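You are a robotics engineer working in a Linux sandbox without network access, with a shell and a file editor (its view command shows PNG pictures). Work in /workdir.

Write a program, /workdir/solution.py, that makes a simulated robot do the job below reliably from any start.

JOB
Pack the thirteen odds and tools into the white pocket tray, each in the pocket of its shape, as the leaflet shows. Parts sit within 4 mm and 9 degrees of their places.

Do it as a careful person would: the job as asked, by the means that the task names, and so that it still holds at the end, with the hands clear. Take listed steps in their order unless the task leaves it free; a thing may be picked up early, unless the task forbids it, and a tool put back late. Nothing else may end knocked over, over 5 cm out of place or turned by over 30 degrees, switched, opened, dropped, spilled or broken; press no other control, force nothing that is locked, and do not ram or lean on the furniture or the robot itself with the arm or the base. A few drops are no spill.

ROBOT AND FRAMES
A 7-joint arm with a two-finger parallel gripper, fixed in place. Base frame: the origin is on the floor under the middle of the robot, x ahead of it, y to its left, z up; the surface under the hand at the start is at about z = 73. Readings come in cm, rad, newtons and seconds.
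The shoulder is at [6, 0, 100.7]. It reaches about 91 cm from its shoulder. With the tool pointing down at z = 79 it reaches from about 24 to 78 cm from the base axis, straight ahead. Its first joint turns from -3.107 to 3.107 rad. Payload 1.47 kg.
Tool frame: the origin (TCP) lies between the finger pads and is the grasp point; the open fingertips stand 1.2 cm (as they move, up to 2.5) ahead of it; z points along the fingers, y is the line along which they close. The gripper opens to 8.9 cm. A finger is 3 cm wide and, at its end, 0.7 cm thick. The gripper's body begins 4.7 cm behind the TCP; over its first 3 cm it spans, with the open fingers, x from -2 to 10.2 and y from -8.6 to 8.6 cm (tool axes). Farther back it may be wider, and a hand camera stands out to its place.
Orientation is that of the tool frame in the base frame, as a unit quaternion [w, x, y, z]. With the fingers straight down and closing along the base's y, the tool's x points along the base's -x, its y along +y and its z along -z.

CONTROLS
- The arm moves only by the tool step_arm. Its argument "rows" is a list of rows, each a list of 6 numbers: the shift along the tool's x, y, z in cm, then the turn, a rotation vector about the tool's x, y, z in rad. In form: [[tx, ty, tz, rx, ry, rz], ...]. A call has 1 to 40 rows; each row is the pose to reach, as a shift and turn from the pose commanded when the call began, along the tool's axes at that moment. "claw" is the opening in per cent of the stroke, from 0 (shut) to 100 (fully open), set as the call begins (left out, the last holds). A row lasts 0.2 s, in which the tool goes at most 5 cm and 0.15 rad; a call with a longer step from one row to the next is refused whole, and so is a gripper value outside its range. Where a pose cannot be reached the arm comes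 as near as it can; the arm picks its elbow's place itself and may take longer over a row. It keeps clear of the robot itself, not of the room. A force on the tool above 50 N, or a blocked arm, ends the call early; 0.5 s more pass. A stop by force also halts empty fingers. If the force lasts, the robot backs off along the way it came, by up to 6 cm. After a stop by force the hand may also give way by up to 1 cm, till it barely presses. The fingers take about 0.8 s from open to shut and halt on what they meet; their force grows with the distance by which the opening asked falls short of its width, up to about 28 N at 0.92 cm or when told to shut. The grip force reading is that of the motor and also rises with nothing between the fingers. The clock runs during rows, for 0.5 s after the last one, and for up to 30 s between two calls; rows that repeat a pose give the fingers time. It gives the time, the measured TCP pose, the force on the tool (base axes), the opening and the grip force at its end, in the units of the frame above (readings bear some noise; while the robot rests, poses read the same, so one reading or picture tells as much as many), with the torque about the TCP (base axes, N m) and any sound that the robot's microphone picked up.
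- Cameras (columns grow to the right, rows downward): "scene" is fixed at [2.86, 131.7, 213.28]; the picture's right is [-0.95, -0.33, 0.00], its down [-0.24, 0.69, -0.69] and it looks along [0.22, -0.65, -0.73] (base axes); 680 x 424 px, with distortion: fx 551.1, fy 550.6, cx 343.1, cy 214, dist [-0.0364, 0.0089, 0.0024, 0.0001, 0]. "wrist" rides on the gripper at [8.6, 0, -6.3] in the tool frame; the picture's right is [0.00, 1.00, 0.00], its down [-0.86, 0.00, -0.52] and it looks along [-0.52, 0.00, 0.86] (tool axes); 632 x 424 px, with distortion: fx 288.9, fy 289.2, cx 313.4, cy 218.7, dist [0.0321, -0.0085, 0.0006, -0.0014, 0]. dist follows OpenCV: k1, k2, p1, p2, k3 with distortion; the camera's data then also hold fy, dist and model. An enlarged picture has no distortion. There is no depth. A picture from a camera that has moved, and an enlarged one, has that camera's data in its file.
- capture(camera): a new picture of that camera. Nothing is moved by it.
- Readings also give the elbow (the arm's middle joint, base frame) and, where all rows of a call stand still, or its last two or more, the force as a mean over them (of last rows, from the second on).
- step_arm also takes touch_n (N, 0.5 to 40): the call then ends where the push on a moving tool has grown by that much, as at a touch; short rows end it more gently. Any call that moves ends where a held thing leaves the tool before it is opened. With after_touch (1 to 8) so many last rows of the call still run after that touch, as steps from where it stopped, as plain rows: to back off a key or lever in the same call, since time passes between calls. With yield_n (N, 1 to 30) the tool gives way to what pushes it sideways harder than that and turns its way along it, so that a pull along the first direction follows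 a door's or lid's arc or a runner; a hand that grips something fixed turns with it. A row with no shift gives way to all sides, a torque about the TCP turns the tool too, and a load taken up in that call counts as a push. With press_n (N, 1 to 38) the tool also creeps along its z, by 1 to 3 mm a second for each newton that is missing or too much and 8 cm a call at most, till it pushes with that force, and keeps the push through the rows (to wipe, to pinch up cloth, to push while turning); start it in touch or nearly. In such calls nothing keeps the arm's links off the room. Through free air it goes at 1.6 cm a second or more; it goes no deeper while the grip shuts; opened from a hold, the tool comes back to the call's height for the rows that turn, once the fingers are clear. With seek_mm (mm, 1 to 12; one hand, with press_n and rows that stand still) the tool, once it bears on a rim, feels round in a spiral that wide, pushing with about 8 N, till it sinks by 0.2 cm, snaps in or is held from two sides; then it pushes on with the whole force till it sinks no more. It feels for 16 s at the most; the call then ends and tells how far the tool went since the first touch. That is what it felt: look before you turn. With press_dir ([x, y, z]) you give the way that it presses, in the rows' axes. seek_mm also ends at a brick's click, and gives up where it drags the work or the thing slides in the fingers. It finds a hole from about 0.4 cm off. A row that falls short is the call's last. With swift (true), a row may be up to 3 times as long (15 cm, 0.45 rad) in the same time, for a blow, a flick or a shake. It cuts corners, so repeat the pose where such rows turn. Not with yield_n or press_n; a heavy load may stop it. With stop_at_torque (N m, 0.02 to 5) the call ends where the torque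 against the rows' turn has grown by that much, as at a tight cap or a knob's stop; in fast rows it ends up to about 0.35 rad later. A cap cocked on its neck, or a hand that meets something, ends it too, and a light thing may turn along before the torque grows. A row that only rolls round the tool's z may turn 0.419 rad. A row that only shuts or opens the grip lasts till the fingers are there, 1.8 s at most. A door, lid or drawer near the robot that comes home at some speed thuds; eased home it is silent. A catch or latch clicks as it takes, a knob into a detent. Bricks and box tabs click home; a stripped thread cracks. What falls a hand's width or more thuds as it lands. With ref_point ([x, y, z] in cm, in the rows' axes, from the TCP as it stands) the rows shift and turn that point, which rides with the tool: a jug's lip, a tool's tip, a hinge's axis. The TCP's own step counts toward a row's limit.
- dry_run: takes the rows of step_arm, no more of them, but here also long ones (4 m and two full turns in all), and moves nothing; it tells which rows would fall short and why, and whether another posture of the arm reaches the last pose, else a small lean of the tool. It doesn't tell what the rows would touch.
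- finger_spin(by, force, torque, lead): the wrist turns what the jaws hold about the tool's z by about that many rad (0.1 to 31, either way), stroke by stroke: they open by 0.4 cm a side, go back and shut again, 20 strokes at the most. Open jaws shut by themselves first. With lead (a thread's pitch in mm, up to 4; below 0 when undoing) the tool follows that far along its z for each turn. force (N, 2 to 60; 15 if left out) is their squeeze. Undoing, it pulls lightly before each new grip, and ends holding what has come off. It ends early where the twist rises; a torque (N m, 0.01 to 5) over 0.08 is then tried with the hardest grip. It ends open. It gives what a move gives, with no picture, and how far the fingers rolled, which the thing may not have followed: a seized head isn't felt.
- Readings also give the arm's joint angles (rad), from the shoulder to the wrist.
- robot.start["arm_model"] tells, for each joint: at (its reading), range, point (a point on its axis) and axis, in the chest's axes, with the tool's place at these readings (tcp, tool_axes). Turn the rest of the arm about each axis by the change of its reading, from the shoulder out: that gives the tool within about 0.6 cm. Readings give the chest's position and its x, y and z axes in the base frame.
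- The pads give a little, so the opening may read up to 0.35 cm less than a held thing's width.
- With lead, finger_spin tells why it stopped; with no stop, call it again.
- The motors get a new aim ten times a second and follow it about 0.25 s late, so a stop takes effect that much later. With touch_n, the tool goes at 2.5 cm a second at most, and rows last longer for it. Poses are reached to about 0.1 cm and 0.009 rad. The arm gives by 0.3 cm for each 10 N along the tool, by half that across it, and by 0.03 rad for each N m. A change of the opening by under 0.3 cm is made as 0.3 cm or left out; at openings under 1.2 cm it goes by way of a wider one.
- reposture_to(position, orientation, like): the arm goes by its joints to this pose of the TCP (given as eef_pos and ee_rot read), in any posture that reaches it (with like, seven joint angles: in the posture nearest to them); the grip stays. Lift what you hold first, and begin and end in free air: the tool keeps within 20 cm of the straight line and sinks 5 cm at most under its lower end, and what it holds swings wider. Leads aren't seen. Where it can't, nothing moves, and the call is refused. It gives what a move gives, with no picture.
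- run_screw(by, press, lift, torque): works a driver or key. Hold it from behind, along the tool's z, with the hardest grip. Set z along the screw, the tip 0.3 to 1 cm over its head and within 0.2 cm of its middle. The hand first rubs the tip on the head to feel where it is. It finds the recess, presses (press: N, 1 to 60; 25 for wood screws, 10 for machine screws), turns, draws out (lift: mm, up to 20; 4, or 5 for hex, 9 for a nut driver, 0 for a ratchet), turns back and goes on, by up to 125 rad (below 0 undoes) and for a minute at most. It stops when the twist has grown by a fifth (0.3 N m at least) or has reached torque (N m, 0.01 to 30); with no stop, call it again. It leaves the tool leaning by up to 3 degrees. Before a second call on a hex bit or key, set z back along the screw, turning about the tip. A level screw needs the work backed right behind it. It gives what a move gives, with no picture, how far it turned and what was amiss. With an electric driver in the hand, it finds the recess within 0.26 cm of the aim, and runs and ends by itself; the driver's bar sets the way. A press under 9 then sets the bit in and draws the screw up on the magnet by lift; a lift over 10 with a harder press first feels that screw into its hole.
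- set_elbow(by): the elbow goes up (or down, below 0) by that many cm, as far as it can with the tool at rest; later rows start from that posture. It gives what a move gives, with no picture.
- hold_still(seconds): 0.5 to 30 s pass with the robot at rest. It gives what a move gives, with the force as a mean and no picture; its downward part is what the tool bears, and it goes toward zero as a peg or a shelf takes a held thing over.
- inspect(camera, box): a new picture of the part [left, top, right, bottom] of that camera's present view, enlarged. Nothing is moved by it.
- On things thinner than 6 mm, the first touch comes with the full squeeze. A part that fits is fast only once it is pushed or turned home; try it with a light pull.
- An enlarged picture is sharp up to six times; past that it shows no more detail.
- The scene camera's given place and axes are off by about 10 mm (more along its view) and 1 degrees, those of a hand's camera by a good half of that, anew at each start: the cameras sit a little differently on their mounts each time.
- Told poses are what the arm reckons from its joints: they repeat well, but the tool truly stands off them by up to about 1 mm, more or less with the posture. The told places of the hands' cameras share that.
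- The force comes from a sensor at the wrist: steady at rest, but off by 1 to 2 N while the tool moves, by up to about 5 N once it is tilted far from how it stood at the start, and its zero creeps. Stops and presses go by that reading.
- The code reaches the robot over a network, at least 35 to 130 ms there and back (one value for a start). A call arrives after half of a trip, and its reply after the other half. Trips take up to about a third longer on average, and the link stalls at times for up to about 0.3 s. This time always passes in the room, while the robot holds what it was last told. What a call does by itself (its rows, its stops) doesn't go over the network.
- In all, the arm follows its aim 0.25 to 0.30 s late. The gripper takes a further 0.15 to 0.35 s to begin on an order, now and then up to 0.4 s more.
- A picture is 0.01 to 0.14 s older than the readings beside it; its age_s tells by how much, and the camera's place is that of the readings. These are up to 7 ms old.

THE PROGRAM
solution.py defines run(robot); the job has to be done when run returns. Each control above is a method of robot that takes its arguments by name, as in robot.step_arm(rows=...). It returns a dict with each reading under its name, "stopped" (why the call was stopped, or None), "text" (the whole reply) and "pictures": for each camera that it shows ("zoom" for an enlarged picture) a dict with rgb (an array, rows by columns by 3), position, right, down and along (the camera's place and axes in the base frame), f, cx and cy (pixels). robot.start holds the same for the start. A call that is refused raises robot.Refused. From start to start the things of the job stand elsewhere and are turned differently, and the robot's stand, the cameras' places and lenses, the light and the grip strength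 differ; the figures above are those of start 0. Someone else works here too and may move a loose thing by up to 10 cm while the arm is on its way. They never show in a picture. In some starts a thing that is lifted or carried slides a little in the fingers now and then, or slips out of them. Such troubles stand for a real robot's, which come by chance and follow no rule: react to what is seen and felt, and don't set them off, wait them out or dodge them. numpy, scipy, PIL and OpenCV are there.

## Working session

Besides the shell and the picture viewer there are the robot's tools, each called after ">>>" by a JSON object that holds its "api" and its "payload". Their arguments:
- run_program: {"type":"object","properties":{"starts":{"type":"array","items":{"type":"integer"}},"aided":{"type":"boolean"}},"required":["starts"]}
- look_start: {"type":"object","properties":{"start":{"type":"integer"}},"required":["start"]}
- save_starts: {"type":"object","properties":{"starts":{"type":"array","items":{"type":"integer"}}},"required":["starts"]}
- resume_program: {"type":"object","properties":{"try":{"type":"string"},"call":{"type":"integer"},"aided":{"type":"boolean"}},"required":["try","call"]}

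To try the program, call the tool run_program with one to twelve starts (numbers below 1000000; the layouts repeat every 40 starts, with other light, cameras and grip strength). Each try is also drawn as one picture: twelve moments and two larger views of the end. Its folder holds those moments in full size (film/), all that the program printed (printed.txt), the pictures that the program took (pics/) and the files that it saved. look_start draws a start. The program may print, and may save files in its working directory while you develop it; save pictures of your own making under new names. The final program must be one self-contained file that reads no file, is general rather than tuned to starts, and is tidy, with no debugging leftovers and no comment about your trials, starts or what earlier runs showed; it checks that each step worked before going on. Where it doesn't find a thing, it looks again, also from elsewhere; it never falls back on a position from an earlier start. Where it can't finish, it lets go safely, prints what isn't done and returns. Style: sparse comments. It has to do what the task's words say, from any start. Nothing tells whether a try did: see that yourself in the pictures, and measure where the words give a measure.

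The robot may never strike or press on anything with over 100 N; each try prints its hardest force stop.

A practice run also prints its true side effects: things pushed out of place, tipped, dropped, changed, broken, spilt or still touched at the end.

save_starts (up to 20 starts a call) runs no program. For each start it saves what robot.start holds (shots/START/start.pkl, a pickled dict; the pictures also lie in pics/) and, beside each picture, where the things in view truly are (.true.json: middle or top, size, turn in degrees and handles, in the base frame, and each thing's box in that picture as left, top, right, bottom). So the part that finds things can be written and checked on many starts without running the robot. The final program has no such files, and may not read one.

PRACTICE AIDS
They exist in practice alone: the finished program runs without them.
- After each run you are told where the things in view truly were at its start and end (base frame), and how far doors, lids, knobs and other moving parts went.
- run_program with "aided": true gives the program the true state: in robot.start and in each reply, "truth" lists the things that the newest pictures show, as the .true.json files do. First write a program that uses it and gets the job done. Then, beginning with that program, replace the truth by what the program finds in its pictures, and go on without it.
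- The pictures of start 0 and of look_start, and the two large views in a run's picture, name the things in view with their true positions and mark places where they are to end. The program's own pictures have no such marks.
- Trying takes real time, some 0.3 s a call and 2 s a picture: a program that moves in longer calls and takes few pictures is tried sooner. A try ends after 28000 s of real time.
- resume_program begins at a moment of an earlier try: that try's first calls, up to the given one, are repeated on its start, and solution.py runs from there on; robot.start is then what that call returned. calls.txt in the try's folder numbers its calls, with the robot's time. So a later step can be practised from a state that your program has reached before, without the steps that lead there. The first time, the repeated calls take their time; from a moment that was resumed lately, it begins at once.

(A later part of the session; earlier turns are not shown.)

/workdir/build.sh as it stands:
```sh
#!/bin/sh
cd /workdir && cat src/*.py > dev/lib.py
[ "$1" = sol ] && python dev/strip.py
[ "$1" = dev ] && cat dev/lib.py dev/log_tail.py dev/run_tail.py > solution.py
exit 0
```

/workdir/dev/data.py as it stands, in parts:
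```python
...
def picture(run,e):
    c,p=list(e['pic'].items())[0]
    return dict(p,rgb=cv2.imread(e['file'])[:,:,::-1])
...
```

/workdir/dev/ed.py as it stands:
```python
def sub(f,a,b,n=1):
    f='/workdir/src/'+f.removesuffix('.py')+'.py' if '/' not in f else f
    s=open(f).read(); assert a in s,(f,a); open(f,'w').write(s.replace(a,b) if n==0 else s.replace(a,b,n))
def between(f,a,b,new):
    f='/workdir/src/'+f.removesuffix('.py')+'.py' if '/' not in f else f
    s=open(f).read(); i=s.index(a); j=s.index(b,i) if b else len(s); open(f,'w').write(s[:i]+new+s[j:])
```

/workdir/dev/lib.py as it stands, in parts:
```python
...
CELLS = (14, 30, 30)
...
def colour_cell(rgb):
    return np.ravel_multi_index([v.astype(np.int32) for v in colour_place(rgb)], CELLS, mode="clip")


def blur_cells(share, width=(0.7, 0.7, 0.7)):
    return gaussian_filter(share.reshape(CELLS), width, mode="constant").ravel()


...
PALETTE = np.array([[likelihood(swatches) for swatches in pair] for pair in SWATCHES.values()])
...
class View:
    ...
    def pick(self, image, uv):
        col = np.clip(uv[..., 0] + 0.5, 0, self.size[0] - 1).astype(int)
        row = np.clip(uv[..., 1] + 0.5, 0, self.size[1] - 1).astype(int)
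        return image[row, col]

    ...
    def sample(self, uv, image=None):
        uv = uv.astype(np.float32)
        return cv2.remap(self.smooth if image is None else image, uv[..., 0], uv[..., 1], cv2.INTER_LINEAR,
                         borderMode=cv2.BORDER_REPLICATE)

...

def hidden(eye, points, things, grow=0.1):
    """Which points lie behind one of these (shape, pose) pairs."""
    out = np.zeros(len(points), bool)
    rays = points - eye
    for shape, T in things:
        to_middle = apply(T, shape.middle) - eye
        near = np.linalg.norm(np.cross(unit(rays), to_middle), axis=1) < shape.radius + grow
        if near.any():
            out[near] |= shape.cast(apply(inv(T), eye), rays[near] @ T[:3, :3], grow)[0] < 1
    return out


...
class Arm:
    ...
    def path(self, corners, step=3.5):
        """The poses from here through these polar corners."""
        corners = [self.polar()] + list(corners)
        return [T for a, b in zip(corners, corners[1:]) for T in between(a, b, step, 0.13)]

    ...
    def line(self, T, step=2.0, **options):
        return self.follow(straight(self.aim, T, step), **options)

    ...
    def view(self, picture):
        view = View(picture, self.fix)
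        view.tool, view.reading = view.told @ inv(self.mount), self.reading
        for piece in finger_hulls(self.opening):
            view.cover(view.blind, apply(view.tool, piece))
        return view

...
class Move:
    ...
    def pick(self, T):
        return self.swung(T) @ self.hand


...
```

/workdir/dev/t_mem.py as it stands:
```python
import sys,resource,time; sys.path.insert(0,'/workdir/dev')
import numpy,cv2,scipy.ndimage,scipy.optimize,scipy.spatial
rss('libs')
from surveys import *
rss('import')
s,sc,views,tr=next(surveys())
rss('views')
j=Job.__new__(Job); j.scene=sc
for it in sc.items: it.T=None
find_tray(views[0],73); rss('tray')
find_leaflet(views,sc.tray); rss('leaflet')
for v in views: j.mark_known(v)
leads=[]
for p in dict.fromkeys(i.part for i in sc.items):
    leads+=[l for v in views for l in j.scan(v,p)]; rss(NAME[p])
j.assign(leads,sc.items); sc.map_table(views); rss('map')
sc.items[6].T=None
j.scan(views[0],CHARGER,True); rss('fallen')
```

```bash
cd /workdir && cat src/c_wtable.py src/b_colours.py src/d_arm.py; cat dev/surveys.py
```

```text
# ---------------------------------------------------------------- the table from above

PLAN_LOW = np.array([-25.0, -85.0])
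PLAN = np.dstack(np.meshgrid(np.arange(PLAN_LOW[0], 110, 0.5), np.arange(PLAN_LOW[1], 95, 0.5)))


def plan_cell(points):
    """Where points lie on the plan, as columns and rows."""
    return np.clip(np.round((np.asarray(points)[..., :2] - PLAN_LOW) * 2), 0, np.array(PLAN.shape[1::-1]) - 1).astype(int)


def footprint(shape, T):
    return cv2.convexHull(plan_cell(apply(T, shape.points)).astype(np.int32))


def ground_plan(view, z):
    """The picture as seen from above on the level z, and where it is valid."""
    uv = view.project(np.dstack([PLAN, np.full(PLAN.shape[:2], z)]))
    return view.sample(uv), view.sees(uv) & (view.pick(view.known, uv) == 0)


def relief(view, z):
    rgb, valid = ground_plan(view, z)
    grey = np.log(rgb.min(2) + 25)
    return np.clip(grey - cv2.GaussianBlur(grey, (0, 0), 4), -0.25, 0.25) * valid, valid


def match_pattern(detail, patches, ground, yaws, weight):
    """For each turn the best match of a drawing, given as (corners, brightness), with the plan; best first."""
    half = int(2 * max(np.linalg.norm(corners, axis=1).max() for corners, _ in patches)) + 6
    matches = []
    for yaw in yaws:
        pattern = np.full((2 * half + 1,) * 2, ground, np.float32)
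        for corners, brightness in patches:
            corners = (corners @ pose(turn=(0, 0, yaw))[:2, :2].T * 2 + half) * 16
            cv2.fillPoly(pattern, [corners.round().astype(np.int32)], brightness, shift=4)
        pattern -= cv2.GaussianBlur(pattern, (0, 0), 4)
        score = cv2.filter2D(detail, -1, pattern, borderType=cv2.BORDER_CONSTANT) * weight
        cell = np.unravel_index(score.argmax(), score.shape)
        matches.append((score[cell], yaw, PLAN[cell]))
    return sorted(matches, key=lambda match: -match[0])


def find_tray(view, table, load=()):
    """Matches the pattern of pockets over all turns and fits the best few matches. load: the parts in it."""
    detail, _ = relief(view, table + TRAY_TOP)
    weight = 1 / (np.sqrt(cv2.GaussianBlur(detail ** 2, (0, 0), 16)) + 0.03)
    patches = [(corners, 0.55 if i else 1.0) for i, corners in enumerate(TRAY.rings)]
    guesses = [pose((*at, table), (0, 0, yaw))
               for _, yaw, at in match_pattern(detail, patches, 0.35, np.arange(0, 2 * PI, PI / 45), weight)]
    return best_tray(fit_pose([view], TRAY, T, (2, 2, 1.5, 0.02, 0.02, 0.1), 0.9, [(part, T @ seat) for part, seat in load])
                     for T in guesses[:4 + len(load) // 3])


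def best_tray(fits):
    return max(fits, key=lambda fit: fit.support * min(1.0, fit.seen / 200))


def find_leaflet(views, tray):
    """Finds the bright foot of the sheet beyond the tray; None if nothing is like it."""
    details, valid = zip(*(relief(view, tray[2, 3]) for view in views))
    detail = (sum(details) / np.maximum(sum(valid), 1)).astype(np.float32)
    outward = unit(tray[:2, 3] - SHOULDER[:2])
    offset = PLAN - tray[:2, 3]
    allowed = (offset @ outward > 10) & (np.linalg.norm(offset, axis=2) < 42)
    patches = [(rectangle(0.75, 0, 1.5, 42), 1.0), (rectangle(-1, 0, 2, 46), -0.6)]
    score, yaw, at = match_pattern(detail, patches, 0.0, heading(outward) + np.arange(-0.9, 0.9, 0.025), allowed)[0]
    trace('leaflet', round(score))
    return pose((*at, tray[2, 3]), (0, 0, yaw)) if score > 25 else None


def find_clutter(views, tray):
    """The cells of the plan that don't look like the bare table round the tray."""
    local = np.abs((PLAN - tray[:2, 3]) @ tray[:2, :2])
    around = (local < (27, 23)).all(2) & (local > (17, 13)).any(2)
    odd = seen = 0
    for view in views:
        rgb, valid = ground_plan(view, tray[2, 3])
        cells = colour_cell(rgb)
        if (valid & around).sum() > 1000:
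            share = np.bincount(cells[valid & around], minlength=np.prod(CELLS)) / (valid & around).sum()
            odd, seen = odd + valid * (blur_cells(share)[cells] < 0.002), seen + valid
    return cv2.morphologyEx(np.uint8(odd > 0.45 * seen), cv2.MORPH_OPEN, np.ones((3, 3), np.uint8))


def calibrate(sightings, tray):
    """From views of the tray, each with its fit: the camera's true pose on its mount, the tray, and what is left."""
    corners = TRAY.rims(np.eye(4))[0]

    def misses(x):
        expected = apply(tray @ pose(x[6:9], (0, 0, x[9])), corners)
        found = [apply(view.told @ pose(x[:3], x[3:6]) @ inv(view.pose) @ T, corners) for view, T in sightings]
        return np.r_[(found - expected).ravel(), x[:6] * (0.02, 0.02, 0.02, 2, 2, 2)]

    best = least_squares(misses, np.zeros(10), loss="soft_l1", f_scale=0.1)
    x = best.x
    return pose(x[:3], x[3:6]), tray @ pose(x[6:9], (0, 0, x[9])), np.abs(best.fun[:-6]).reshape(-1, 12).max(1)


# ---------------------------------------------------------------- colours

# How each material looks on faces that point sideways, and on those that point up.
SWATCHES = {
    "green": ("0e120e 0d1a0f 163a1c 2b4b2f 256230", "286b35 3c8b4a 4fa25d 63af6d 7bc27f"),
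    "steel": ("414b41 404b4a 6d5a52 676d6a", "596156 8a8984 8b9098 d2d3d2"),
    "black": ("090a08 0d110e 0e1110 211f1c 222a23", "1c1d1d 232a24 33312f 425776 727473"),
    "red": ("5c1117 4f2a27 652325 a9242f", "dc2f40 df3947 d84851"),
    "white": ("3f463e 4b4d40 6c6f62 8e9595 a1a294", "e9e5d3 ece9e0 e8edee"),
    "blue": ("12254b 202f40 1b3d84 2a426f", "22438a 2c59b6 4168bc 556fb7"),
    "brick": ("3b1f1a 3e2523 472a23 52423c", "743e34 7c4a45 8e5347 a48379"),
    "orange": ("4b260d 55351e 6c3612 aa5b21", "c76c2a cf8049 dfa579"),
    "yellow": ("695a28 7e681a ae9432 c5a321", "d9b128 e9c73a f5d353"),
    "iron": ("1f201d 212727 262a24 383832", "424647 4c4946 525444 6a603a 7b7873"),
    "wine": ("3e1516 3a1b18 3b2721 53181d 423930", "752329 64312d 803a3e b58280"),
    "gold": ("532a14 573e1c 623627 5c4d24", "896f36 907f55 c2a65d f3f59e ededcb"),
    "teal": ("0d2422 0d2e2f 163c39 233b34", "143e3b 195456 356056 256a65 5e7564"),
    "copper": ("482912 433120 404233 895731", "7b4120 77583e bf7342 dc9f6d"),
    "navy": ("0e131e 141c2f 1a242e 222c2f 303e37", "202a4b 2c3351 404d51 474d63 7b7f86"),
    "can": ("3a463d 43514c 495747 525a52 73746f", "706f69 878d93 929290 dddfdd"),
}
COLOURS = list(SWATCHES)
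CELLS = (14, 30, 30)


def colour_place(rgb):
    """Brightness and two hues, on scales where one unit is about as telling everywhere."""
    log = np.log(rgb + np.float32(15))
    bright = np.log(rgb.mean(-1) + np.float32(10)) * 4 - 9
    return [bright] + [np.arcsinh((log[..., k] - log[..., 1]) / 0.15) * 4 + 15 for k in (0, 2)]


def colour_cell(rgb):
    return np.ravel_multi_index([v.astype(np.int32) for v in colour_place(rgb)], CELLS, mode="clip")


def blur_cells(share, width=(0.7, 0.7, 0.7)):
    return gaussian_filter(share.reshape(CELLS), width, mode="constant").ravel()


def likelihood(swatches):
    rgb = np.array([list(bytes.fromhex(word)) for word in swatches.split()], np.float32)
    share = np.bincount(colour_cell(rgb), minlength=np.prod(CELLS)) / len(rgb)
    return 0.8 * blur_cells(share, (1.2, 1.1, 1.1)) + 0.2 * blur_cells(share, (2.0, 2.2, 2.2))


PALETTE = np.array([[likelihood(swatches) for swatches in pair] for pair in SWATCHES.values()])


# ---------------------------------------------------------------- the arm

STROKE = 8.9
CAMERA_PITCH = 0.544


def tip_depth(opening):
    """How far the fingertips stand ahead of the TCP."""
    return np.sqrt(5.5 ** 2 - ((opening - 1.8) / 2) ** 2) - 2.97


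def finger_hulls(opening):
    """Convex pieces of both fingers in the tool frame, a little oversize."""
    tip, gap = tip_depth(opening), opening / 2
    plate = box(-1.65, 1.65, gap - 0.12, gap + 0.85, tip - 1.6, tip + 0.12)
    shank = box(-1.7, 1.7, gap - 0.12, gap + 1.25, tip - 5.0, tip - 1.0)
    knuckle = np.vstack([box(-1.9, 1.9, gap + 0.3, gap + 2.0, tip - 5.5, tip - 3.5),
                         box(-1.9, 1.9, gap + 0.3, gap + 4.6, tip - 7.0, tip - 5.2)])
    return [piece * (1, side, 1) for piece in (plate, shank, knuckle) for side in (1, -1)]


def pad_frame(tool, opening):
    """The frame in the middle of the pads: y the way they close, z upward."""
    level = unit(np.cross(tool[:3, 1], UP))
    return frame(level, tool[:3, 1], np.cross(level, tool[:3, 1]), apply(tool, (0, 0, tip_depth(opening) - 0.8)))


def to_polar(T):
    """A tool pose as bearing, radius and height about the first joint, its lean, and its twist (0: camera outward)."""
    offset = T[:3, 3] - SHOULDER
    bearing = heading(offset)
    local = pose(turn=(0, 0, -bearing)) @ T
    axis = np.cross(-UP, local[:3, 2])
    lean = unit(axis) * np.arctan2(np.linalg.norm(axis), -local[2, 2])
    twist = heading((pose(turn=-lean) @ local)[:3, 0])
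    return np.array([bearing, np.hypot(*offset[:2]), T[2, 3], lean[0], lean[1], twist])


def from_polar(polar):
    bearing, radius, z, lean_x, lean_y, twist = polar
    return (pose((*SHOULDER[:2], z), (0, 0, bearing)) @ pose((radius, 0, 0), (lean_x, lean_y, 0))
            @ pose(turn=(0, 0, twist)) @ pose(turn=(PI, 0, 0)))


def between(a, b, step, turn):
    """Poses after a up to b, both polar, so that the wrist never passes its stop."""
    length = np.linalg.norm([(b[0] - a[0]) * max(a[1], b[1]), b[1] - a[1], b[2] - a[2]])
    angle = np.hypot(abs(b[0] - a[0] + b[5] - a[5]) + 0.3 * abs(b[0] - a[0]), np.linalg.norm(b[3:5] - a[3:5]))
    count = int(max(1, np.ceil(length / step), np.ceil(angle / turn)))
    return [from_polar(a + (b - a) * (i + 1) / count) for i in range(count)]


def straight(A, B, step, turn=0.1):
    change = turn_of(inv(A) @ B)
    shift = B[:3, 3] - A[:3, 3]
    count = int(max(1, np.ceil(np.linalg.norm(shift) / step), np.ceil(np.linalg.norm(change) / turn)))
    return [shifted(A @ pose(turn=change * t), shift * t) for t in (np.arange(count) + 1) / count]


class Arm:
    """The robot's calls in terms of poses. aim is the commanded pose of the tool, tool the measured one."""

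    def __init__(self, robot):
        self.robot = robot
        self.offset, self.fix = np.zeros(3), np.eye(4)
        self.slipped_at = None
        self.note(robot.start)
        self.aim = self.tool
        self.mount = inv(self.tool) @ View(robot.start["pictures"]["wrist"]).told

    def note(self, reply):
        w, x, y, z = reply["ee_rot"]
        self.reading = pose(reply["eef_pos"], Rotation.from_quat([x, y, z, w]).as_rotvec())
        self.tool = shifted(self.reading, self.offset)
        self.opening = float(np.clip(reply["opening"], 0, STROKE))
        self.joints, self.stopped = reply["joint angles"], reply.get("stopped") or ""
        if "left the tool" in self.stopped:
            self.slipped_at = self.tool

    def polar(self):
        polar = to_polar(self.aim)
        if abs(polar[5]) > 2.4 and abs(self.joints[6]) > 2:
            polar[5] = wrap(polar[5] + self.joints[6]) - self.joints[6]
        return polar

    def path(self, corners, step=3.5):
        """The poses from here through these polar corners."""
        corners = [self.polar()] + list(corners)
        return [T for a, b in zip(corners, corners[1:]) for T in between(a, b, step, 0.13)]

    def rows(self, poses):
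        steps = [inv(self.aim) @ T for T in poses]
        return [[float(v) for v in (*step[:3, 3], *turn_of(step))] for step in steps]

    def follow(self, poses, opening=None, settle=2, **options):
        """Runs through these poses; False if the arm stopped or fell short."""
        poses = list(poses) + [poses[-1]] * settle
        if opening is not None:
            options["claw"] = float(np.clip(100 * opening / STROKE, 0, 100))
        for i in range(0, len(poses), 40):
            batch = poses[i:i + 40]
            try:
                self.note(self.robot.step_arm(rows=self.rows(batch), **options))
            except self.robot.Refused:
                trace('REFUSED')
                return False
            options.pop("claw", None)
            miss = inv(batch[-1]) @ self.tool
            if self.stopped or np.linalg.norm(miss[:3, 3]) > 0.4 or np.linalg.norm(turn_of(miss)) > 0.04:
                trace('short', self.stopped[:60], miss[:3, 3].round(2), turn_of(miss).round(2)) if 'touch_n' not in options else 0
                self.aim = self.tool
                return False
            self.aim = batch[-1]
        return True

    def line(self, T, step=2.0, **options):
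        return self.follow(straight(self.aim, T, step), **options)

    def rise(self, by):
        return self.line(shifted(self.aim, by * UP), step=1.2)

    def grip(self, opening):
        self.follow([self.aim], opening)

    def can_follow(self, poses):
        rows = np.array(self.rows(poses[i] for i in np.unique(np.linspace(0, len(poses) - 1, 40).round().astype(int))))
        for before, turn in zip(rows[:, 3:], rows[1:, 3:]):
            turn += 2 * PI * unit(turn) * np.round((before - turn) @ unit(turn) / (2 * PI))
        try:
            reply = self.robot.dry_run(rows=rows.tolist())
        except self.robot.Refused:
            return False
        trace('dry', reply["would fall short"][-150:]) if "would fall short" in reply else 0
        return "would fall short" not in reply

    def reposture(self, polar):
        """Goes by the joints to this pose, with the elbow up and the wrist unflipped."""
        T = from_polar(polar)
        x, y, z, w = Rotation.from_matrix(T[:3, :3]).as_quat().tolist()
        try:
            self.note(self.robot.reposture_to(position=(T[:3, 3] - self.offset).tolist(), orientation=[w, x, y, z],
                                              like=[float(polar[0]), -0.2, 0, 1.9, 0, 1.45, -float(polar[5])]))
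        except self.robot.Refused:
            trace('reposture refused')
            return False
        self.aim = self.tool
        trace('repostured', np.round(self.joints, 2), self.stopped)
        return not self.stopped

    def raise_elbow(self):
        try:
            self.note(self.robot.set_elbow(by=20))
        except self.robot.Refused:
            pass

    def view(self, picture):
        view = View(picture, self.fix)
        view.tool, view.reading = view.told @ inv(self.mount), self.reading
        for piece in finger_hulls(self.opening):
            view.cover(view.blind, apply(view.tool, piece))
        return view

    def look(self, box=None):
        """Takes a picture; its camera data also give the tool's pose more truly than the readings do."""
        if box is None:
            view = self.view(self.robot.capture(camera="wrist")["pictures"]["wrist"])
            self.offset = (view.tool - self.reading)[:3, 3]
            self.aim = self.tool = view.tool
            return view
        return self.view(self.robot.inspect(camera="wrist", box=[int(v) for v in box])["pictures"]["zoom"])
import sys; sys.path.insert(0,'/workdir/dev')
from data import *
import os
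def surveys(limit=99):
    seen=set()
    for run in sorted(os.listdir('runs'),reverse=True):
        if not os.path.exists(f'runs/{run}/log.pkl') or int(run[:3])<13 or 'start' not in run: continue
        s=int(run.split('start')[1].split('_')[0])
        if s in seen or len(seen)>=limit: continue
        try:
            L=log(run); E=[e for e in L if 'tool' in e]
            n=[e['n'] for e in L if any(st[0]=='refresh' for st in e.get('steps',()))][0]
            sc=scene_at(L,n); fix=at(L,E[14]['n'])['fix']
        except Exception as x: continue
        seen.add(s); tr={}
        for e in E[:12]:
            for t in e['out'].get('truth') or (): tr[(t['name'],round(t['centre'][0]),round(t['centre'][1]))]=t
        yield s,sc,[view_of(run,e,fix) for e in E[:8]],list(tr.values())
```

```bash
cd /workdir && grep -n "odds" src/*.py | cut -c1-170; sed -n 290,352p src/f_job.py; cat dev/ed.py; free -m; cat /sys/fs/cgroup/memory.max 2>/dev/null; cat /sys/fs/cgroup/memory.events 2>/dev/null
```

```text
src/a_geom.py:1:"""Packs thirteen odds and tools into the pocket tray, in the leaflet's order. Lengths are in cm."""
src/c_vision.py:20:        self.odds_cache = {}
src/c_vision.py:72:        view.known, view.odds_cache = 1 - ground, {}
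src/c_vision.py:75:    def odds(self, colour, lit=0.5):
src/c_vision.py:76:        """Per pixel, the log odds that it shows this material rather than just anything in the picture."""
src/c_vision.py:77:        if not self.odds_cache:
src/c_vision.py:81:            self.odds_cache.update(cells=cells, common=common + 0.05 / len(common))
src/c_vision.py:82:        if (colour, lit) not in self.odds_cache:
src/c_vision.py:84:            table = np.log(np.array([1 - share, share]) @ PALETTE[colour] / self.odds_cache["common"] + 1e-9)
src/c_vision.py:85:            self.odds_cache[colour, lit] = np.clip(table, -3, 3).astype(np.float32)[self.odds_cache["cells"]]
src/c_vision.py:86:        return self.odds_cache[colour, lit]
src/c_vision.py:119:                inner, outer = (view.pick(view.odds(colour), line[rows, 2:-2] + k * sign * normal[rows, None])
src/c_zfind.py:56:        layers = edge_field(view.sample(uv)) if by_edges else [view.sample(uv, view.odds(colour, 1))]
src/c_zfind.py:70:    """For each shift in the picture and each point of the part's near side: the odds of its colour there."""
src/c_zfind.py:79:        votes[:, kinds == kind] = view.pick(view.odds(kind // 2, kind % 2), uv[:, kinds == kind])
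src/f_job.py:101:        view.odds_cache.clear()
        if not (ends or marks):
            return False
        view = self.zoom(view, apply(item.T, part.points))
        T = fit_pose([view], part, item.T, LYING, 0.15, scene.things(item) + [(TRAY_BULK, scene.tray)]).T
        if ends:
            T, item.ends_read = read_ends(view, part, T), True
        if part.marks and T[2, 2] > 0.9:
            T, item.marks_read = read_marks(view, part, T), True
        item.T = item.last = T
        return True

    def hunt(self, item, fallen=True):
        """Looks for a lost part, first near where it was, then everywhere; in the end a faint lead will do."""
        scene, leads = self.scene, []
        if fallen:
            item.doubt()
        self.hunts += 1
        bearing = to_polar(scene.tray)[0] + 0.12 * (self.hunts % 3 - 1)
        stations = [self.station_over(T, 25, aside, back) for T in (item.last, scene.tray) if fallen and T is not None
                    for aside, back in ((0, 0), (7, 8), (-7, 8))]
        for station in stations + [self.station(bearing + turn, radius, lean, 29) for turn, radius, lean in SURVEY]:
            self.travel(station, STROKE)
            view = self.look()
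            if self.sight_tray([view]) is False:
                self.regain_tray()
            leads += self.scan(view, item.part, fallen)
            self.assign(leads, [item], SEEN + 0.1)
            if item.T is not None:
                return True
        self.assign(leads, [item], 0.2)
        if item.T is None:
            item.false_leads.clear()
        return item.T is not None

    # ------------------------------------------------ taking a part

    def first_in_reach(self, item, moves, beyond):
        """The first of the moves that the arm can make; beyond collects the poses that it can't reach."""
        def in_reach(*stages):
            return self.arm.can_follow(self.arm.path(to_polar(shifted(T, z * UP)) for T, z in stages))

        limit = len(beyond) + 16
        for move in moves:
            pick, place = move.pick(item.T), self.scene.target(move) @ move.hand
            if any(alike(T, other) for T in (pick, place) for other in beyond):
                continue
            if in_reach((pick, 7), (pick, 0), (pick, 5), (place, 5), (place, 0)):
                trace('move', item.name, move.home, round(move.cost, 1), move.skew, to_polar(pick).round(2), to_polar(place).round(2))
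                return move
            beyond.append(place if in_reach((pick, 7), (pick, 0), (pick, 5)) else pick)
            trace('beyond', 'place' if beyond[-1] is place else 'pick', to_polar(beyond[-1]).round(2))
            if len(beyond) == limit:
                return None

    def choose(self, item):
        arm, scene = self.arm, self.scene
        for again in (False, True):
            beyond = []
            move = (self.first_in_reach(item, scene.moves_home(item, arm.aim), beyond)
                    or self.first_in_reach(item, scene.moves_aside(item, arm.aim), beyond))
            if move or again or not beyond or not self.unwind():
                trace('no move', item.name, item.T[:3, 3].round(1), item.T[2, :3].round(2)) if not move else 0
                return move
def sub(f,a,b,n=1):
    f='/workdir/src/'+f.removesuffix('.py')+'.py' if '/' not in f else f
    s=open(f).read(); assert a in s,(f,a); open(f,'w').write(s.replace(a,b) if n==0 else s.replace(a,b,n))
def between(f,a,b,new):
    f='/workdir/src/'+f.removesuffix('.py')+'.py' if '/' not in f else f
    s=open(f).read(); i=s.index(a); j=s.index(b,i) if b else len(s); open(f,'w').write(s[:i]+new+s[j:])
               total        used        free      shared  buff/cache   available
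Mem:            3984         332        3503          13         382        3652
Swap:              0           0           0
```

```bash
cd /workdir && cp -r src /tmp/src_v5b && python - <<'E'
import sys; sys.path.insert(0,'dev')
from ed import *
between('c_vision','    def odds(self, colour, lit=0.5):','def hidden(','''    @functools.cached_property
    def cells(self):
        return colour_cell(self.smooth).astype(np.int16)

    def odds(self, colour, lit=0.5):
        """For each colour cell, the log odds that it shows this material rather than just anything in the picture."""
        if not self.odds_cache:
            common = np.bincount(self.cells[(self.blind | self.known) == 0], minlength=np.prod(CELLS))
            self.odds_cache["common"] = blur_cells(np.float32(common / max(common.sum(), 1))) + 0.05 / len(common)
        if (colour, lit) not in self.odds_cache:
            share = np.clip(lit, 0.04, 0.96)
            table = np.log(np.array([1 - share, share]) @ PALETTE[colour] / self.odds_cache["common"] + 1e-9)
            self.odds_cache[colour, lit] = np.float32(np.clip(table, -3, 3))
        return self.odds_cache[colour, lit]


''')
sub('c_vision','''                inner, outer = (view.pick(view.odds(colour), line[rows, 2:-2] + k * sign * normal[rows, None])
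''','''                inner, outer = (view.odds(colour)[view.pick(view.cells, line[rows, 2:-2] + k * sign * normal[rows, None])]
''')
sub('c_zfind','[view.sample(uv, view.odds(colour, 1))]','[view.sample(uv, view.odds(colour, 1)[view.cells])]')
sub('c_zfind','votes[:, kinds == kind] = view.pick(view.odds(kind // 2, kind % 2), uv[:, kinds == kind])','votes[:, kinds == kind] = view.odds(kind // 2, kind % 2)[view.pick(view.cells, uv[:, kinds == kind])]')
E
./build.sh && python dev/t_mem.py; cat dev/log_tail.py dev/run_tail.py
```

```text
libs 90 peak 90 cpu 0.5
import 107 peak 107 cpu 0.6
views 152 peak 152 cpu 0.8
tray 156 peak 160 cpu 1.2
leaflet 160 peak 167 cpu 1.7
screwdriver 162 peak 220 cpu 9.8
brush 195 peak 221 cpu 16.0
marker 198 peak 221 cpu 19.4
holder 199 peak 221 cpu 20.8
timer 199 peak 221 cpu 21.3
buzzer 199 peak 221 cpu 21.9
charger 199 peak 221 cpu 23.1
transformer 199 peak 221 cpu 24.5
bottle 199 peak 221 cpu 25.8
battery 199 peak 221 cpu 27.1
capacitor 199 peak 221 cpu 27.6
motor 199 peak 221 cpu 28.2
map 200 peak 221 cpu 28.3
fallen 200 peak 221 cpu 31.3


LOG = []
_look = Arm.look


class _Spy:
    def __init__(self, robot):
        self.r = robot; self.start = robot.start; self.Refused = robot.Refused; self.n = 0; self.truth = robot.start.get('truth')

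    def __getattr__(self, name):
        def call(**kw):
            self.n += 1
            out = getattr(self.r, name)(**kw)
            self.truth = out.get('truth', self.truth)
            e = dict(n=self.n, call=name, kw={k: v for k, v in kw.items() if k != 'rows'}, rows=len(kw.get('rows', ())),
                     out={k: v for k, v in out.items() if k != 'pictures'},
                     pic={c: {k: v for k, v in p.items() if k != 'rgb'} for c, p in out.get('pictures', {}).items()})
            LOG.append(e)
            return out
        return call


def _dump():
    import pickle
    pickle.dump(LOG, open('log.pkl', 'wb'))


def _look2(self, box=None):
    v = _look(self, box)
    LOG[-1].update(tool=self.reading, aim=self.aim, opening=self.opening, fix=self.fix, mount=self.mount)
    return v


Arm.look = _look2


_trace = []


def trace(*a):
    _trace.append(' '.join(str(x) for x in (_spy.n, *a)))
    if LOG:
        LOG[-1].setdefault('trace', []).append(a)


def _state(job):
    s = job.scene
    return dict(tray=s.tray, leaflet=s.leaflet, items={i.name: (i.T, i.packed) for i in s.items},
                held=job.held and (job.held.name, job.grip))


def _wrap(name):
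    f = getattr(Job, name)

    def g(self, *a, **k):
        before = _state(self)
        e = LOG[-1] if LOG else {}
        out = f(self, *a, **k)
        if name == 'take':
            e = LOG[-1]
        e.setdefault('steps', []).append((name, [getattr(x, 'name', None) for x in a], before, _state(self)))
        return out
    setattr(Job, name, g)


for _n in ('sight_held', 'seated', 'refresh', 'take'):
    _wrap(_n)


def hooks(job):
    pass


#HOOKS
def run(robot):
    global _spy
    import time
    np.set_printoptions(suppress=True, linewidth=200, legacy='1.25')
    _spy = _Spy(robot)
    try:
        job = Job(_spy)
        hooks(job)
        job.run()
    finally:
        _dump()
        open('trace.txt', 'w').write('\n'.join(_trace) + '\n')
        print('cpu', round(time.process_time()), 'calls', _spy.n)
```

```bash
cd /workdir && ./build.sh dev && cat dev/judge.py && (for i in $(seq 1 400); do free -m | sed -n 2p | awk '{print $3}'; sleep 3; done > /tmp/mem.txt 2>&1 &)
```

```text
"""verdict per run from the last truth seen + trace summary (aided runs)"""
import sys,os; sys.path.insert(0,'/workdir/dev')
from data import *
def verdict(things):
    tray=tpose([t for t in things if 'tray' in t['name']][0]);bad=[];worst=0
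    for name,P,x,y,turn in STEPS:
        seat=tray@pose((x,y,TRAY_TOP-P.depth),(0,0,turn));mid=apply(seat,P.middle)
        ts=[t for t in things if NAMES.get(t['name']) is P]
        if not ts: bad.append(name+' unseen');continue
        t=min(ts,key=lambda t:np.linalg.norm(t['centre']-mid));d=np.linalg.norm(t['centre']-mid)
        n=P.repeats or P.turns;a=abs(np.degrees(wrap(np.radians(t['yaw'])-heading(seat[:3,0]),2*PI/n))) if n else 0
        worst=max(worst,d)
        if d>.35 or a>8 or t['tilt']>5: bad.append(f'{name} {d:.1f}cm {a:.0f}deg tilt {t["tilt"]}')
    return bad or f'ALL IN ({worst:.2f})'
for pat in sys.argv[1:]:
  for r in sorted(map(os.path.basename,glob.glob(f'/workdir/runs/{pat}*' if '_' not in pat else f'/workdir/runs/{pat}')),key=lambda r:(r[:3],int(r.split('start')[1].split('_')[0]))):
    tr=open(f'/workdir/runs/{r}/trace.txt').read().split('\n')
    order=[]
    for l in tr:
        w=l.split()
        if len(w)>2 and w[1]=='move':
            nm=' '.join(w[2:4]) if w[2] in('fuse','first','second') else w[2]
            if not order or order[-1]!=nm: order.append(nm)
    cnt=lambda k:sum(k in l for l in tr)
    L=pickle.load(open(f'/workdir/runs/{r}/log.pkl','rb'));th=[t for e in [e for e in L if e['call']=='capture'][-2:] for t in e['out'].get('truth') or ()]
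    print(r,verdict(th) if any('tray' in t['name'] for t in th) else '-','order ok' if order==[s[0] for s in STEPS] else order,{k.strip():cnt(k) for k in('slipped',' slid ','lowered','askew','no room',' dry ','tray lost','reposture','down False',' short ') if cnt(k)},open(f'/workdir/runs/{r}/printed.txt').read().strip()[-200:].replace('\n',' | '))
```

>>> {"api": "run_program", "payload": {"starts": [107,115,117,118,121,100,102,103], "aided": true}}

```text
start 107: the program ran to its end; ended at 548 s after 406 calls; force stops 0; side effects: none; picture: runs/033_start107/film.png
truly, at the start (base frame, cm): white pocket tray middle [49.4, 30.9, 74.1], turned -45.0 degrees; green screwdriver middle [38.8, 60.0, 74.2], turned 125.0 degrees; short red brush middle [77.4, 7.3, 73.9], turned 57.0 degrees; blue marker middle [22.7, 35.9, 74.0], turned -143.0 degrees; porcelain fuse holder middle [68.9, 16.4, 74.2], turned 86.0 degrees; orange timer middle [64.9, 8.8, 74.5], turned -138.0 degrees; round black buzzer middle [78.7, 24.2, 74.0], turned 67.0 degrees; white phone charger middle [10.3, 43.5, 74.4], turned -106.0 degrees; yellow transformer middle [69.5, 33.4, 74.8], turned 98.0 degrees; dark red scent bottle middle [14.7, 38.0, 76.4], turned -160.0 degrees; teal block battery middle [23.4, 49.9, 75.4], turned -130.0 degrees; tall blue capacitor middle [40.2, 50.8, 75.1], turned 132.0 degrees; tall blue capacitor middle [68.0, -6.4, 75.1], turned 117.0 degrees; round silver motor middle [35.7, 18.3, 75.6], turned 31.0 degrees
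truly, at the end (base frame, cm): white pocket tray middle [49.4, 30.9, 74.1], turned -45.0 degrees; green screwdriver middle [39.3, 29.3, 75.1], turned -45.0 degrees; short red brush middle [51.6, 23.1, 75.3], turned -45.0 degrees; blue marker middle [41.2, 33.4, 75.3], turned -45.0 degrees; porcelain fuse holder middle [50.4, 18.4, 75.2], turned 136.0 degrees; orange timer middle [42.6, 39.4, 75.6], turned -134.0 degrees; round black buzzer middle [47.8, 34.2, 75.2], turned 67.0 degrees; white phone charger middle [53.2, 29.0, 75.4], turned -44.0 degrees; yellow transformer middle [58.2, 23.9, 75.7], turned 136.0 degrees; dark red scent bottle middle [46.9, 43.9, 77.0], turned 135.0 degrees; teal block battery middle [50.9, 39.9, 76.0], turned 46.0 degrees; tall blue capacitor middle [58.2, 32.6, 75.7], turned 136.0 degrees; tall blue capacitor middle [54.5, 36.3, 75.7], turned 135.0 degrees; round silver motor middle [62.6, 28.3, 76.2], turned 31.0 degrees; leaflet middle [74.1, 51.6, 86.3], turned -41.0 degrees; stub aerial middle [10.3, 55.5, 76.5], turned -45.0 degrees
cpu 59 calls 406

start 115: the program ran to its end; ended at 500 s after 366 calls; force stops 0; side effects: none; picture: runs/033_start115/film.png
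truly, at the start (base frame, cm): white pocket tray middle [55.9, 7.3, 74.1], turned -83.0 degrees; green screwdriver middle [43.5, 45.1, 74.2], turned -111.0 degrees; short red brush middle [49.6, -20.4, 73.9], turned 105.0 degrees; blue marker middle [52.8, 42.4, 74.0], turned 114.0 degrees; porcelain fuse holder middle [37.6, 4.4, 74.2], turned 71.0 degrees; orange timer middle [40.1, -20.5, 74.5], turned 43.0 degrees; round black buzzer middle [60.6, -16.2, 74.0], turned -175.0 degrees; white phone charger middle [38.0, 13.8, 74.4], turned 122.0 degrees; yellow transformer middle [42.2, -28.1, 74.8], turned -19.0 degrees; dark red scent bottle middle [56.6, 32.1, 76.4], turned 86.0 degrees; teal block battery middle [40.4, 32.6, 75.4], turned -23.0 degrees; tall blue capacitor middle [72.2, 11.0, 75.1], turned -106.0 degrees; tall blue capacitor middle [65.9, -21.7, 75.1], turned 156.0 degrees; round silver motor middle [61.0, 42.8, 75.6], turned -159.0 degrees
truly, at the end (base frame, cm): white pocket tray middle [55.9, 7.3, 74.1], turned -83.0 degrees; green screwdriver middle [47.0, 12.1, 75.1], turned -82.0 degrees; short red brush middle [52.8, -0.3, 75.3], turned -82.0 degrees; blue marker middle [50.9, 14.3, 75.3], turned -82.0 degrees; porcelain fuse holder middle [49.0, -3.2, 75.2], turned 97.0 degrees; orange timer middle [55.6, 18.1, 75.6], turned 68.0 degrees; round black buzzer middle [56.7, 10.9, 75.2], turned -167.0 degrees; white phone charger middle [57.6, 3.5, 75.4], turned -83.0 degrees; yellow transformer middle [58.6, -3.7, 75.7], turned 97.0 degrees; dark red scent bottle middle [61.9, 19.1, 77.0], turned 97.0 degrees; teal block battery middle [62.5, 13.5, 76.0], turned 8.0 degrees; tall blue capacitor middle [63.2, 8.3, 75.7], turned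 -83.0 degrees; tall blue capacitor middle [63.9, 3.2, 75.7], turned 97.0 degrees; round silver motor middle [64.7, -2.8, 76.2], turned -152.0 degrees; leaflet middle [88.6, -0.2, 86.3], turned -95.0 degrees
cpu 43 calls 366

start 117: the program ran to its end; ended at 506 s after 369 calls; force stops 0; side effects: none; picture: runs/033_start117/film.png
truly, at the start (base frame, cm): white pocket tray middle [40.9, 41.1, 74.1], turned -48.0 degrees; green screwdriver middle [25.0, 73.3, 74.2], turned 59.0 degrees; short red brush middle [67.5, 28.5, 73.9], turned -128.0 degrees; blue marker middle [29.6, 65.2, 74.0], turned 71.0 degrees; porcelain fuse holder middle [53.9, 5.4, 74.2], turned -31.0 degrees; orange timer middle [42.7, 11.8, 74.5], turned -145.0 degrees; round black buzzer middle [57.4, 23.5, 74.0], turned -51.0 degrees; white phone charger middle [-0.4, 53.8, 74.4], turned -180.0 degrees; yellow transformer middle [63.3, 6.2, 74.8], turned -168.0 degrees; dark red scent bottle middle [12.0, 41.4, 76.4], turned -157.0 degrees; teal block battery middle [41.5, 70.3, 75.4], turned 100.0 degrees; tall blue capacitor middle [19.1, 41.4, 75.1], turned -40.0 degrees; tall blue capacitor middle [73.6, 21.4, 75.1], turned -143.0 degrees; round silver motor middle [30.5, 24.7, 75.6], turned 76.0 degrees
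truly, at the end (base frame, cm): white pocket tray middle [40.9, 41.1, 74.1], turned -48.0 degrees; green screwdriver middle [30.7, 40.0, 75.1], turned -47.0 degrees; short red brush middle [42.8, 33.4, 75.3], turned -48.0 degrees; blue marker middle [33.0, 43.9, 75.3], turned -47.0 degrees; porcelain fuse holder middle [41.3, 28.5, 75.2], turned -48.0 degrees; orange timer middle [34.5, 49.9, 75.6], turned -138.0 degrees; round black buzzer middle [39.6, 44.6, 75.2], turned -54.0 degrees; white phone charger middle [44.6, 39.0, 75.4], turned -48.0 degrees; yellow transformer middle [49.4, 33.7, 75.7], turned 132.0 degrees; dark red scent bottle middle [39.1, 54.2, 77.0], turned 132.0 degrees; teal block battery middle [43.0, 49.9, 76.0], turned 42.0 degrees; tall blue capacitor middle [46.4, 46.2, 75.7], turned -48.0 degrees; tall blue capacitor middle [49.9, 42.4, 75.7], turned -47.0 degrees; round silver motor middle [54.0, 37.8, 76.2], turned 73.0 degrees; leaflet middle [67.8, 58.5, 86.3], turned -43.0 degrees
cpu 43 calls 369

start 118: the program ran to its end; ended at 494 s after 384 calls; force stops 0; side effects: none; picture: runs/033_start118/film.png
truly, at the start (base frame, cm): white pocket tray middle [48.5, -7.4, 74.1], turned -89.0 degrees; green screwdriver middle [63.6, 31.2, 74.2], turned 7.0 degrees; short red brush middle [40.6, -29.9, 73.9], turned 163.0 degrees; blue marker middle [63.2, 22.0, 74.0], turned -21.0 degrees; porcelain fuse holder middle [26.5, -37.6, 74.2], turned 27.0 degrees; orange timer middle [59.5, -29.1, 74.5], turned 60.0 degrees; round black buzzer middle [42.9, -40.9, 74.0], turned 37.0 degrees; white phone charger middle [29.0, 27.6, 74.4], turned 38.0 degrees; yellow transformer middle [25.0, -24.1, 74.8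], turned -111.0 degrees; dark red scent bottle middle [34.7, 18.5, 76.4], turned -34.0 degrees; teal block battery middle [41.0, 13.5, 75.4], turned -35.0 degrees; tall blue capacitor middle [45.9, 13.4, 75.1], turned 150.0 degrees; tall blue capacitor middle [33.4, -7.8, 75.1], turned 124.0 degrees; round silver motor middle [29.4, -0.8, 75.6], turned -17.0 degrees; leaflet middle [77.7, -7.6, 86.3], turned -96.0 degrees
truly, at the end (base frame, cm): white pocket tray middle [48.5, -7.4, 74.1], turned -89.0 degrees; green screwdriver middle [40.1, -1.5, 75.1], turned -89.0 degrees; short red brush middle [44.7, -14.4, 75.3], turned -88.0 degrees; blue marker middle [44.5, 0.1, 75.3], turned -89.0 degrees; porcelain fuse holder middle [40.6, -17.1, 75.2], turned 91.0 degrees; orange timer middle [49.4, 3.6, 75.6], turned 57.0 degrees; round black buzzer middle [49.6, -3.9, 75.2], turned 8.0 degrees; white phone charger middle [49.8, -11.4, 75.4], turned -88.0 degrees; yellow transformer middle [50.0, -18.6, 75.7], turned -89.0 degrees; dark red scent bottle middle [55.7, 3.8, 77.0], turned -88.0 degrees; teal block battery middle [55.8, -2.0, 76.0], turned 1.0 degrees; tall blue capacitor middle [56.0, -7.3, 75.7], turned 91.0 degrees; tall blue capacitor middle [56.0, -12.5, 75.7], turned 93.0 degrees; round silver motor middle [56.2, -18.5, 76.2], turned -16.0 degrees; leaflet middle [77.7, -7.6, 86.3], turned -96.0 degrees
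cpu 47 calls 384

start 121: the program ran to its end; ended at 528 s after 370 calls; force stops 0; side effects: none; picture: runs/033_start121/film.png
truly, at the start (base frame, cm): white pocket tray middle [58.4, -20.0, 74.1], turned -178.0 degrees; green screwdriver middle [61.3, 17.4, 74.2], turned 15.0 degrees; short red brush middle [48.8, -54.5, 73.9], turned 86.0 degrees; blue marker middle [67.9, 3.3, 74.0], turned -47.0 degrees; porcelain fuse holder middle [43.8, -44.0, 74.2], turned -172.0 degrees; orange timer middle [63.5, -37.9, 74.5], turned 146.0 degrees; round black buzzer middle [76.5, -44.6, 74.0], turned -165.0 degrees; white phone charger middle [47.8, 14.6, 74.4], turned 78.0 degrees; yellow transformer middle [49.1, -38.3, 74.8], turned 94.0 degrees; dark red scent bottle middle [50.1, 24.5, 76.4], turned 161.0 degrees; teal block battery middle [51.5, 7.3, 75.4], turned 127.0 degrees; tall blue capacitor middle [46.5, 0.2, 75.1], turned -146.0 degrees; tall blue capacitor middle [51.2, -44.3, 75.1], turned 35.0 degrees; round silver motor middle [53.1, 1.4, 75.6], turned 47.0 degrees; stub aerial middle [51.5, 32.0, 76.5], turned -90.0 degrees
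truly, at the end (base frame, cm): white pocket tray middle [58.4, -20.0, 74.1], turned -178.0 degrees; green screwdriver middle [64.0, -11.6, 75.1], turned -178.0 degrees; short red brush middle [51.4, -16.3, 75.3], turned -177.0 degrees; blue marker middle [65.7, -15.7, 75.3], turned -178.0 degrees; porcelain fuse holder middle [48.7, -12.1, 75.2], turned -178.0 degrees; orange timer middle [69.4, -20.7, 75.6], turned 152.0 degrees; round black buzzer middle [62.0, -21.1, 75.2], turned -179.0 degrees; white phone charger middle [54.4, -21.4, 75.4], turned -178.0 degrees; yellow transformer middle [47.4, -21.6, 75.7], turned 2.0 degrees; dark red scent bottle middle [69.7, -26.9, 77.0], turned -178.0 degrees; teal block battery middle [63.9, -27.2, 76.0], turned -88.0 degrees; tall blue capacitor middle [58.6, -27.4, 75.7], turned -178.0 degrees; tall blue capacitor middle [53.4, -27.6, 75.7], turned 1.0 degrees; round silver motor middle [47.5, -27.8, 76.2], turned 49.0 degrees; leaflet middle [90.0, -12.9, 86.3], turned -100.0 degrees
cpu 44 calls 370

start 100: the program ran to its end; ended at 530 s after 393 calls; force stops 0; side effects: none; picture: runs/033_start100/film.png
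truly, at the start (base frame, cm): white pocket tray middle [50.6, 35.0, 74.1], turned -45.0 degrees; green screwdriver middle [25.1, 59.0, 74.2], turned 53.0 degrees; short red brush middle [54.5, 7.9, 73.9], turned 114.0 degrees; blue marker middle [38.1, 70.5, 74.0], turned -143.0 degrees; porcelain fuse holder middle [70.7, 6.7, 74.2], turned 61.0 degrees; orange timer middle [64.9, -1.9, 74.5], turned 121.0 degrees; round black buzzer middle [73.0, 21.9, 74.0], turned 90.0 degrees; white phone charger middle [25.8, 42.0, 74.4], turned 15.0 degrees; yellow transformer middle [62.0, 15.2, 74.8], turned -159.0 degrees; dark red scent bottle middle [52.0, 54.1, 76.4], turned -88.0 degrees; teal block battery middle [31.5, 53.7, 75.4], turned 30.0 degrees; tall blue capacitor middle [28.8, 34.7, 75.1], turned -170.0 degrees; tall blue capacitor middle [36.0, 23.2, 75.1], turned 108.0 degrees; round silver motor middle [17.5, 48.2, 75.6], turned 29.0 degrees
truly, at the end (base frame, cm): white pocket tray middle [50.6, 35.0, 74.1], turned -45.0 degrees; green screwdriver middle [40.5, 33.5, 75.1], turned -45.0 degrees; short red brush middle [52.7, 27.3, 75.3], turned -45.0 degrees; blue marker middle [42.5, 37.4, 75.3], turned -45.0 degrees; porcelain fuse holder middle [51.5, 22.5, 75.2], turned -45.0 degrees; orange timer middle [43.8, 43.4, 75.6], turned 135.0 degrees; round black buzzer middle [49.0, 38.4, 75.2], turned 90.0 degrees; white phone charger middle [54.3, 33.0, 75.4], turned -45.0 degrees; yellow transformer middle [59.4, 27.9, 75.7], turned 135.0 degrees; dark red scent bottle middle [48.0, 48.0, 77.0], turned -45.0 degrees; teal block battery middle [52.0, 44.0, 76.0], turned 45.0 degrees; tall blue capacitor middle [59.5, 36.5, 75.7], turned 136.0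 degrees; tall blue capacitor middle [55.8, 40.4, 75.7], turned 133.0 degrees; round silver motor middle [63.8, 32.4, 76.2], turned 29.0 degrees; leaflet middle [79.9, 53.2, 86.3], turned -37.0 degrees
cpu 46 calls 393

start 102: the program ran to its end; ended at 508 s after 380 calls; force stops 0; side effects: none; picture: runs/033_start102/film.png
truly, at the start (base frame, cm): white pocket tray middle [44.7, -10.5, 74.1], turned -90.0 degrees; green screwdriver middle [54.2, 25.3, 74.2], turned -178.0 degrees; short red brush middle [38.7, -47.0, 73.9], turned -3.0 degrees; blue marker middle [47.9, 12.7, 74.0], turned -157.0 degrees; porcelain fuse holder middle [45.2, -38.3, 74.2], turned 92.0 degrees; orange timer middle [32.5, -38.0, 74.5], turned -133.0 degrees; round black buzzer middle [58.0, -35.1, 74.0], turned -2.0 degrees; white phone charger middle [33.8, 15.6, 74.4], turned -67.0 degrees; yellow transformer middle [59.2, -46.2, 74.8], turned -36.0 degrees; dark red scent bottle middle [60.7, 3.1, 76.4], turned 145.0 degrees; teal block battery middle [47.0, 20.2, 75.4], turned 177.0 degrees; tall blue capacitor middle [61.3, -12.2, 75.1], turned -79.0 degrees; tall blue capacitor middle [27.5, -27.0, 75.1], turned 8.0 degrees; round silver motor middle [27.6, -8.7, 75.6], turned 34.0 degrees; peg tin middle [52.5, -64.0, 75.0], turned -90.0 degrees
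truly, at the end (base frame, cm): white pocket tray middle [44.8, -10.5, 74.1], turned -90.0 degrees; green screwdriver middle [36.6, -4.7, 75.2], turned -90.0 degrees; short red brush middle [40.7, -17.3, 75.3], turned -90.0 degrees; blue marker middle [40.8, -3.1, 75.3], turned -90.0 degrees; porcelain fuse holder middle [36.5, -20.0, 75.2], turned 90.0 degrees; orange timer middle [46.0, 0.3, 75.6], turned -120.0 degrees; round black buzzer middle [46.0, -7.1, 75.2], turned -2.0 degrees; white phone charger middle [45.9, -14.5, 75.4], turned -91.0 degrees; yellow transformer middle [46.0, -21.8, 75.7], turned -90.0 degrees; dark red scent bottle middle [52.3, 0.4, 77.0], turned 90.0 degrees; teal block battery middle [52.3, -5.5, 76.0], turned 0.0 degrees; tall blue capacitor middle [52.2, -10.7, 75.7], turned -92.0 degrees; tall blue capacitor middle [52.2, -15.8, 75.7], turned 88.0 degrees; round silver motor middle [52.2, -21.8, 76.2], turned 34.0 degrees; leaflet middle [81.0, -8.7, 86.3], turned -88.0 degrees
cpu 44 calls 380

start 103: the program ran to its end; ended at 535 s after 392 calls; force stops 0; side effects: none; picture: runs/033_start103/film.png
truly, at the start (base frame, cm): white pocket tray middle [52.8, 26.0, 74.1], turned -44.0 degrees; green screwdriver middle [30.3, 37.3, 74.2], turned 49.0 degrees; short red brush middle [79.5, 16.9, 73.9], turned 112.0 degrees; blue marker middle [42.2, 51.8, 74.0], turned 24.0 degrees; porcelain fuse holder middle [74.3, 4.8, 74.2], turned 35.0 degrees; orange timer middle [64.2, 1.6, 74.5], turned 84.0 degrees; round black buzzer middle [65.3, -11.8, 74.0], turned -166.0 degrees; white phone charger middle [16.9, 44.2, 74.4], turned 5.0 degrees; yellow transformer middle [70.1, 13.7, 74.8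], turned 108.0 degrees; dark red scent bottle middle [62.9, 37.5, 76.4], turned 115.0 degrees; teal block battery middle [44.6, 8.8, 75.4], turned -144.0 degrees; tall blue capacitor middle [19.9, 35.1, 75.1], turned 5.0 degrees; tall blue capacitor middle [73.8, -3.8, 75.1], turned -109.0 degrees; round silver motor middle [31.5, 21.9, 75.6], turned -150.0 degrees
truly, at the end (base frame, cm): white pocket tray middle [52.8, 26.0, 74.1], turned -44.0 degrees; green screwdriver middle [42.7, 24.4, 75.1], turned -45.0 degrees; short red brush middle [54.9, 18.3, 75.3], turned -45.0 degrees; blue marker middle [44.7, 28.4, 75.3], turned -44.0 degrees; porcelain fuse holder middle [54.0, 13.5, 75.2], turned 136.0 degrees; orange timer middle [45.9, 34.5, 75.6], turned 76.0 degrees; round black buzzer middle [51.3, 29.4, 75.2], turned -165.0 degrees; white phone charger middle [56.6, 24.1, 75.4], turned -45.0 degrees; yellow transformer middle [61.7, 19.1, 75.7], turned 136.0 degrees; dark red scent bottle middle [50.1, 39.0, 77.0], turned 136.0 degrees; teal block battery middle [54.3, 34.9, 76.0], turned 46.0 degrees; tall blue capacitor middle [61.7, 27.7, 75.7], turned -44.0 degrees; tall blue capacitor middle [58.0, 31.4, 75.7], turned -42.0 degrees; round silver motor middle [66.1, 23.5, 76.2], turned -149.0 degrees; leaflet middle [75.7, 49.3, 86.3], turned -54.0 degrees; stub aerial middle [13.8, 52.0, 76.5], turned -45.0 degrees
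cpu 45 calls 392
```

```bash
cd /workdir && python dev/judge.py 033; sort -n /tmp/mem.txt | tail -1
```

```text
033_start100 ALL IN (0.18) order ok {'lowered': 17} cpu 46 calls 393
033_start102 ALL IN (0.25) order ok {'slid': 1, 'lowered': 16, 'askew': 1} cpu 44 calls 380
033_start103 ALL IN (0.23) order ok {'lowered': 19} cpu 45 calls 392
033_start107 ALL IN (0.21) order ok {'slipped': 1, 'slid': 1, 'lowered': 13, 'short': 1} cpu 59 calls 406
033_start115 ALL IN (0.19) order ok {'lowered': 13} cpu 43 calls 366
033_start117 ALL IN (0.26) order ok {'slid': 1, 'lowered': 13} cpu 43 calls 369
033_start118 ['marker 0.2cm 0deg tilt 6'] order ok {'slipped': 1, 'slid': 2, 'lowered': 13, 'short': 1} cpu 47 calls 384
033_start121 ALL IN (0.21) order ok {'slid': 1, 'lowered': 13, 'reposture': 1} cpu 44 calls 370
1795
```

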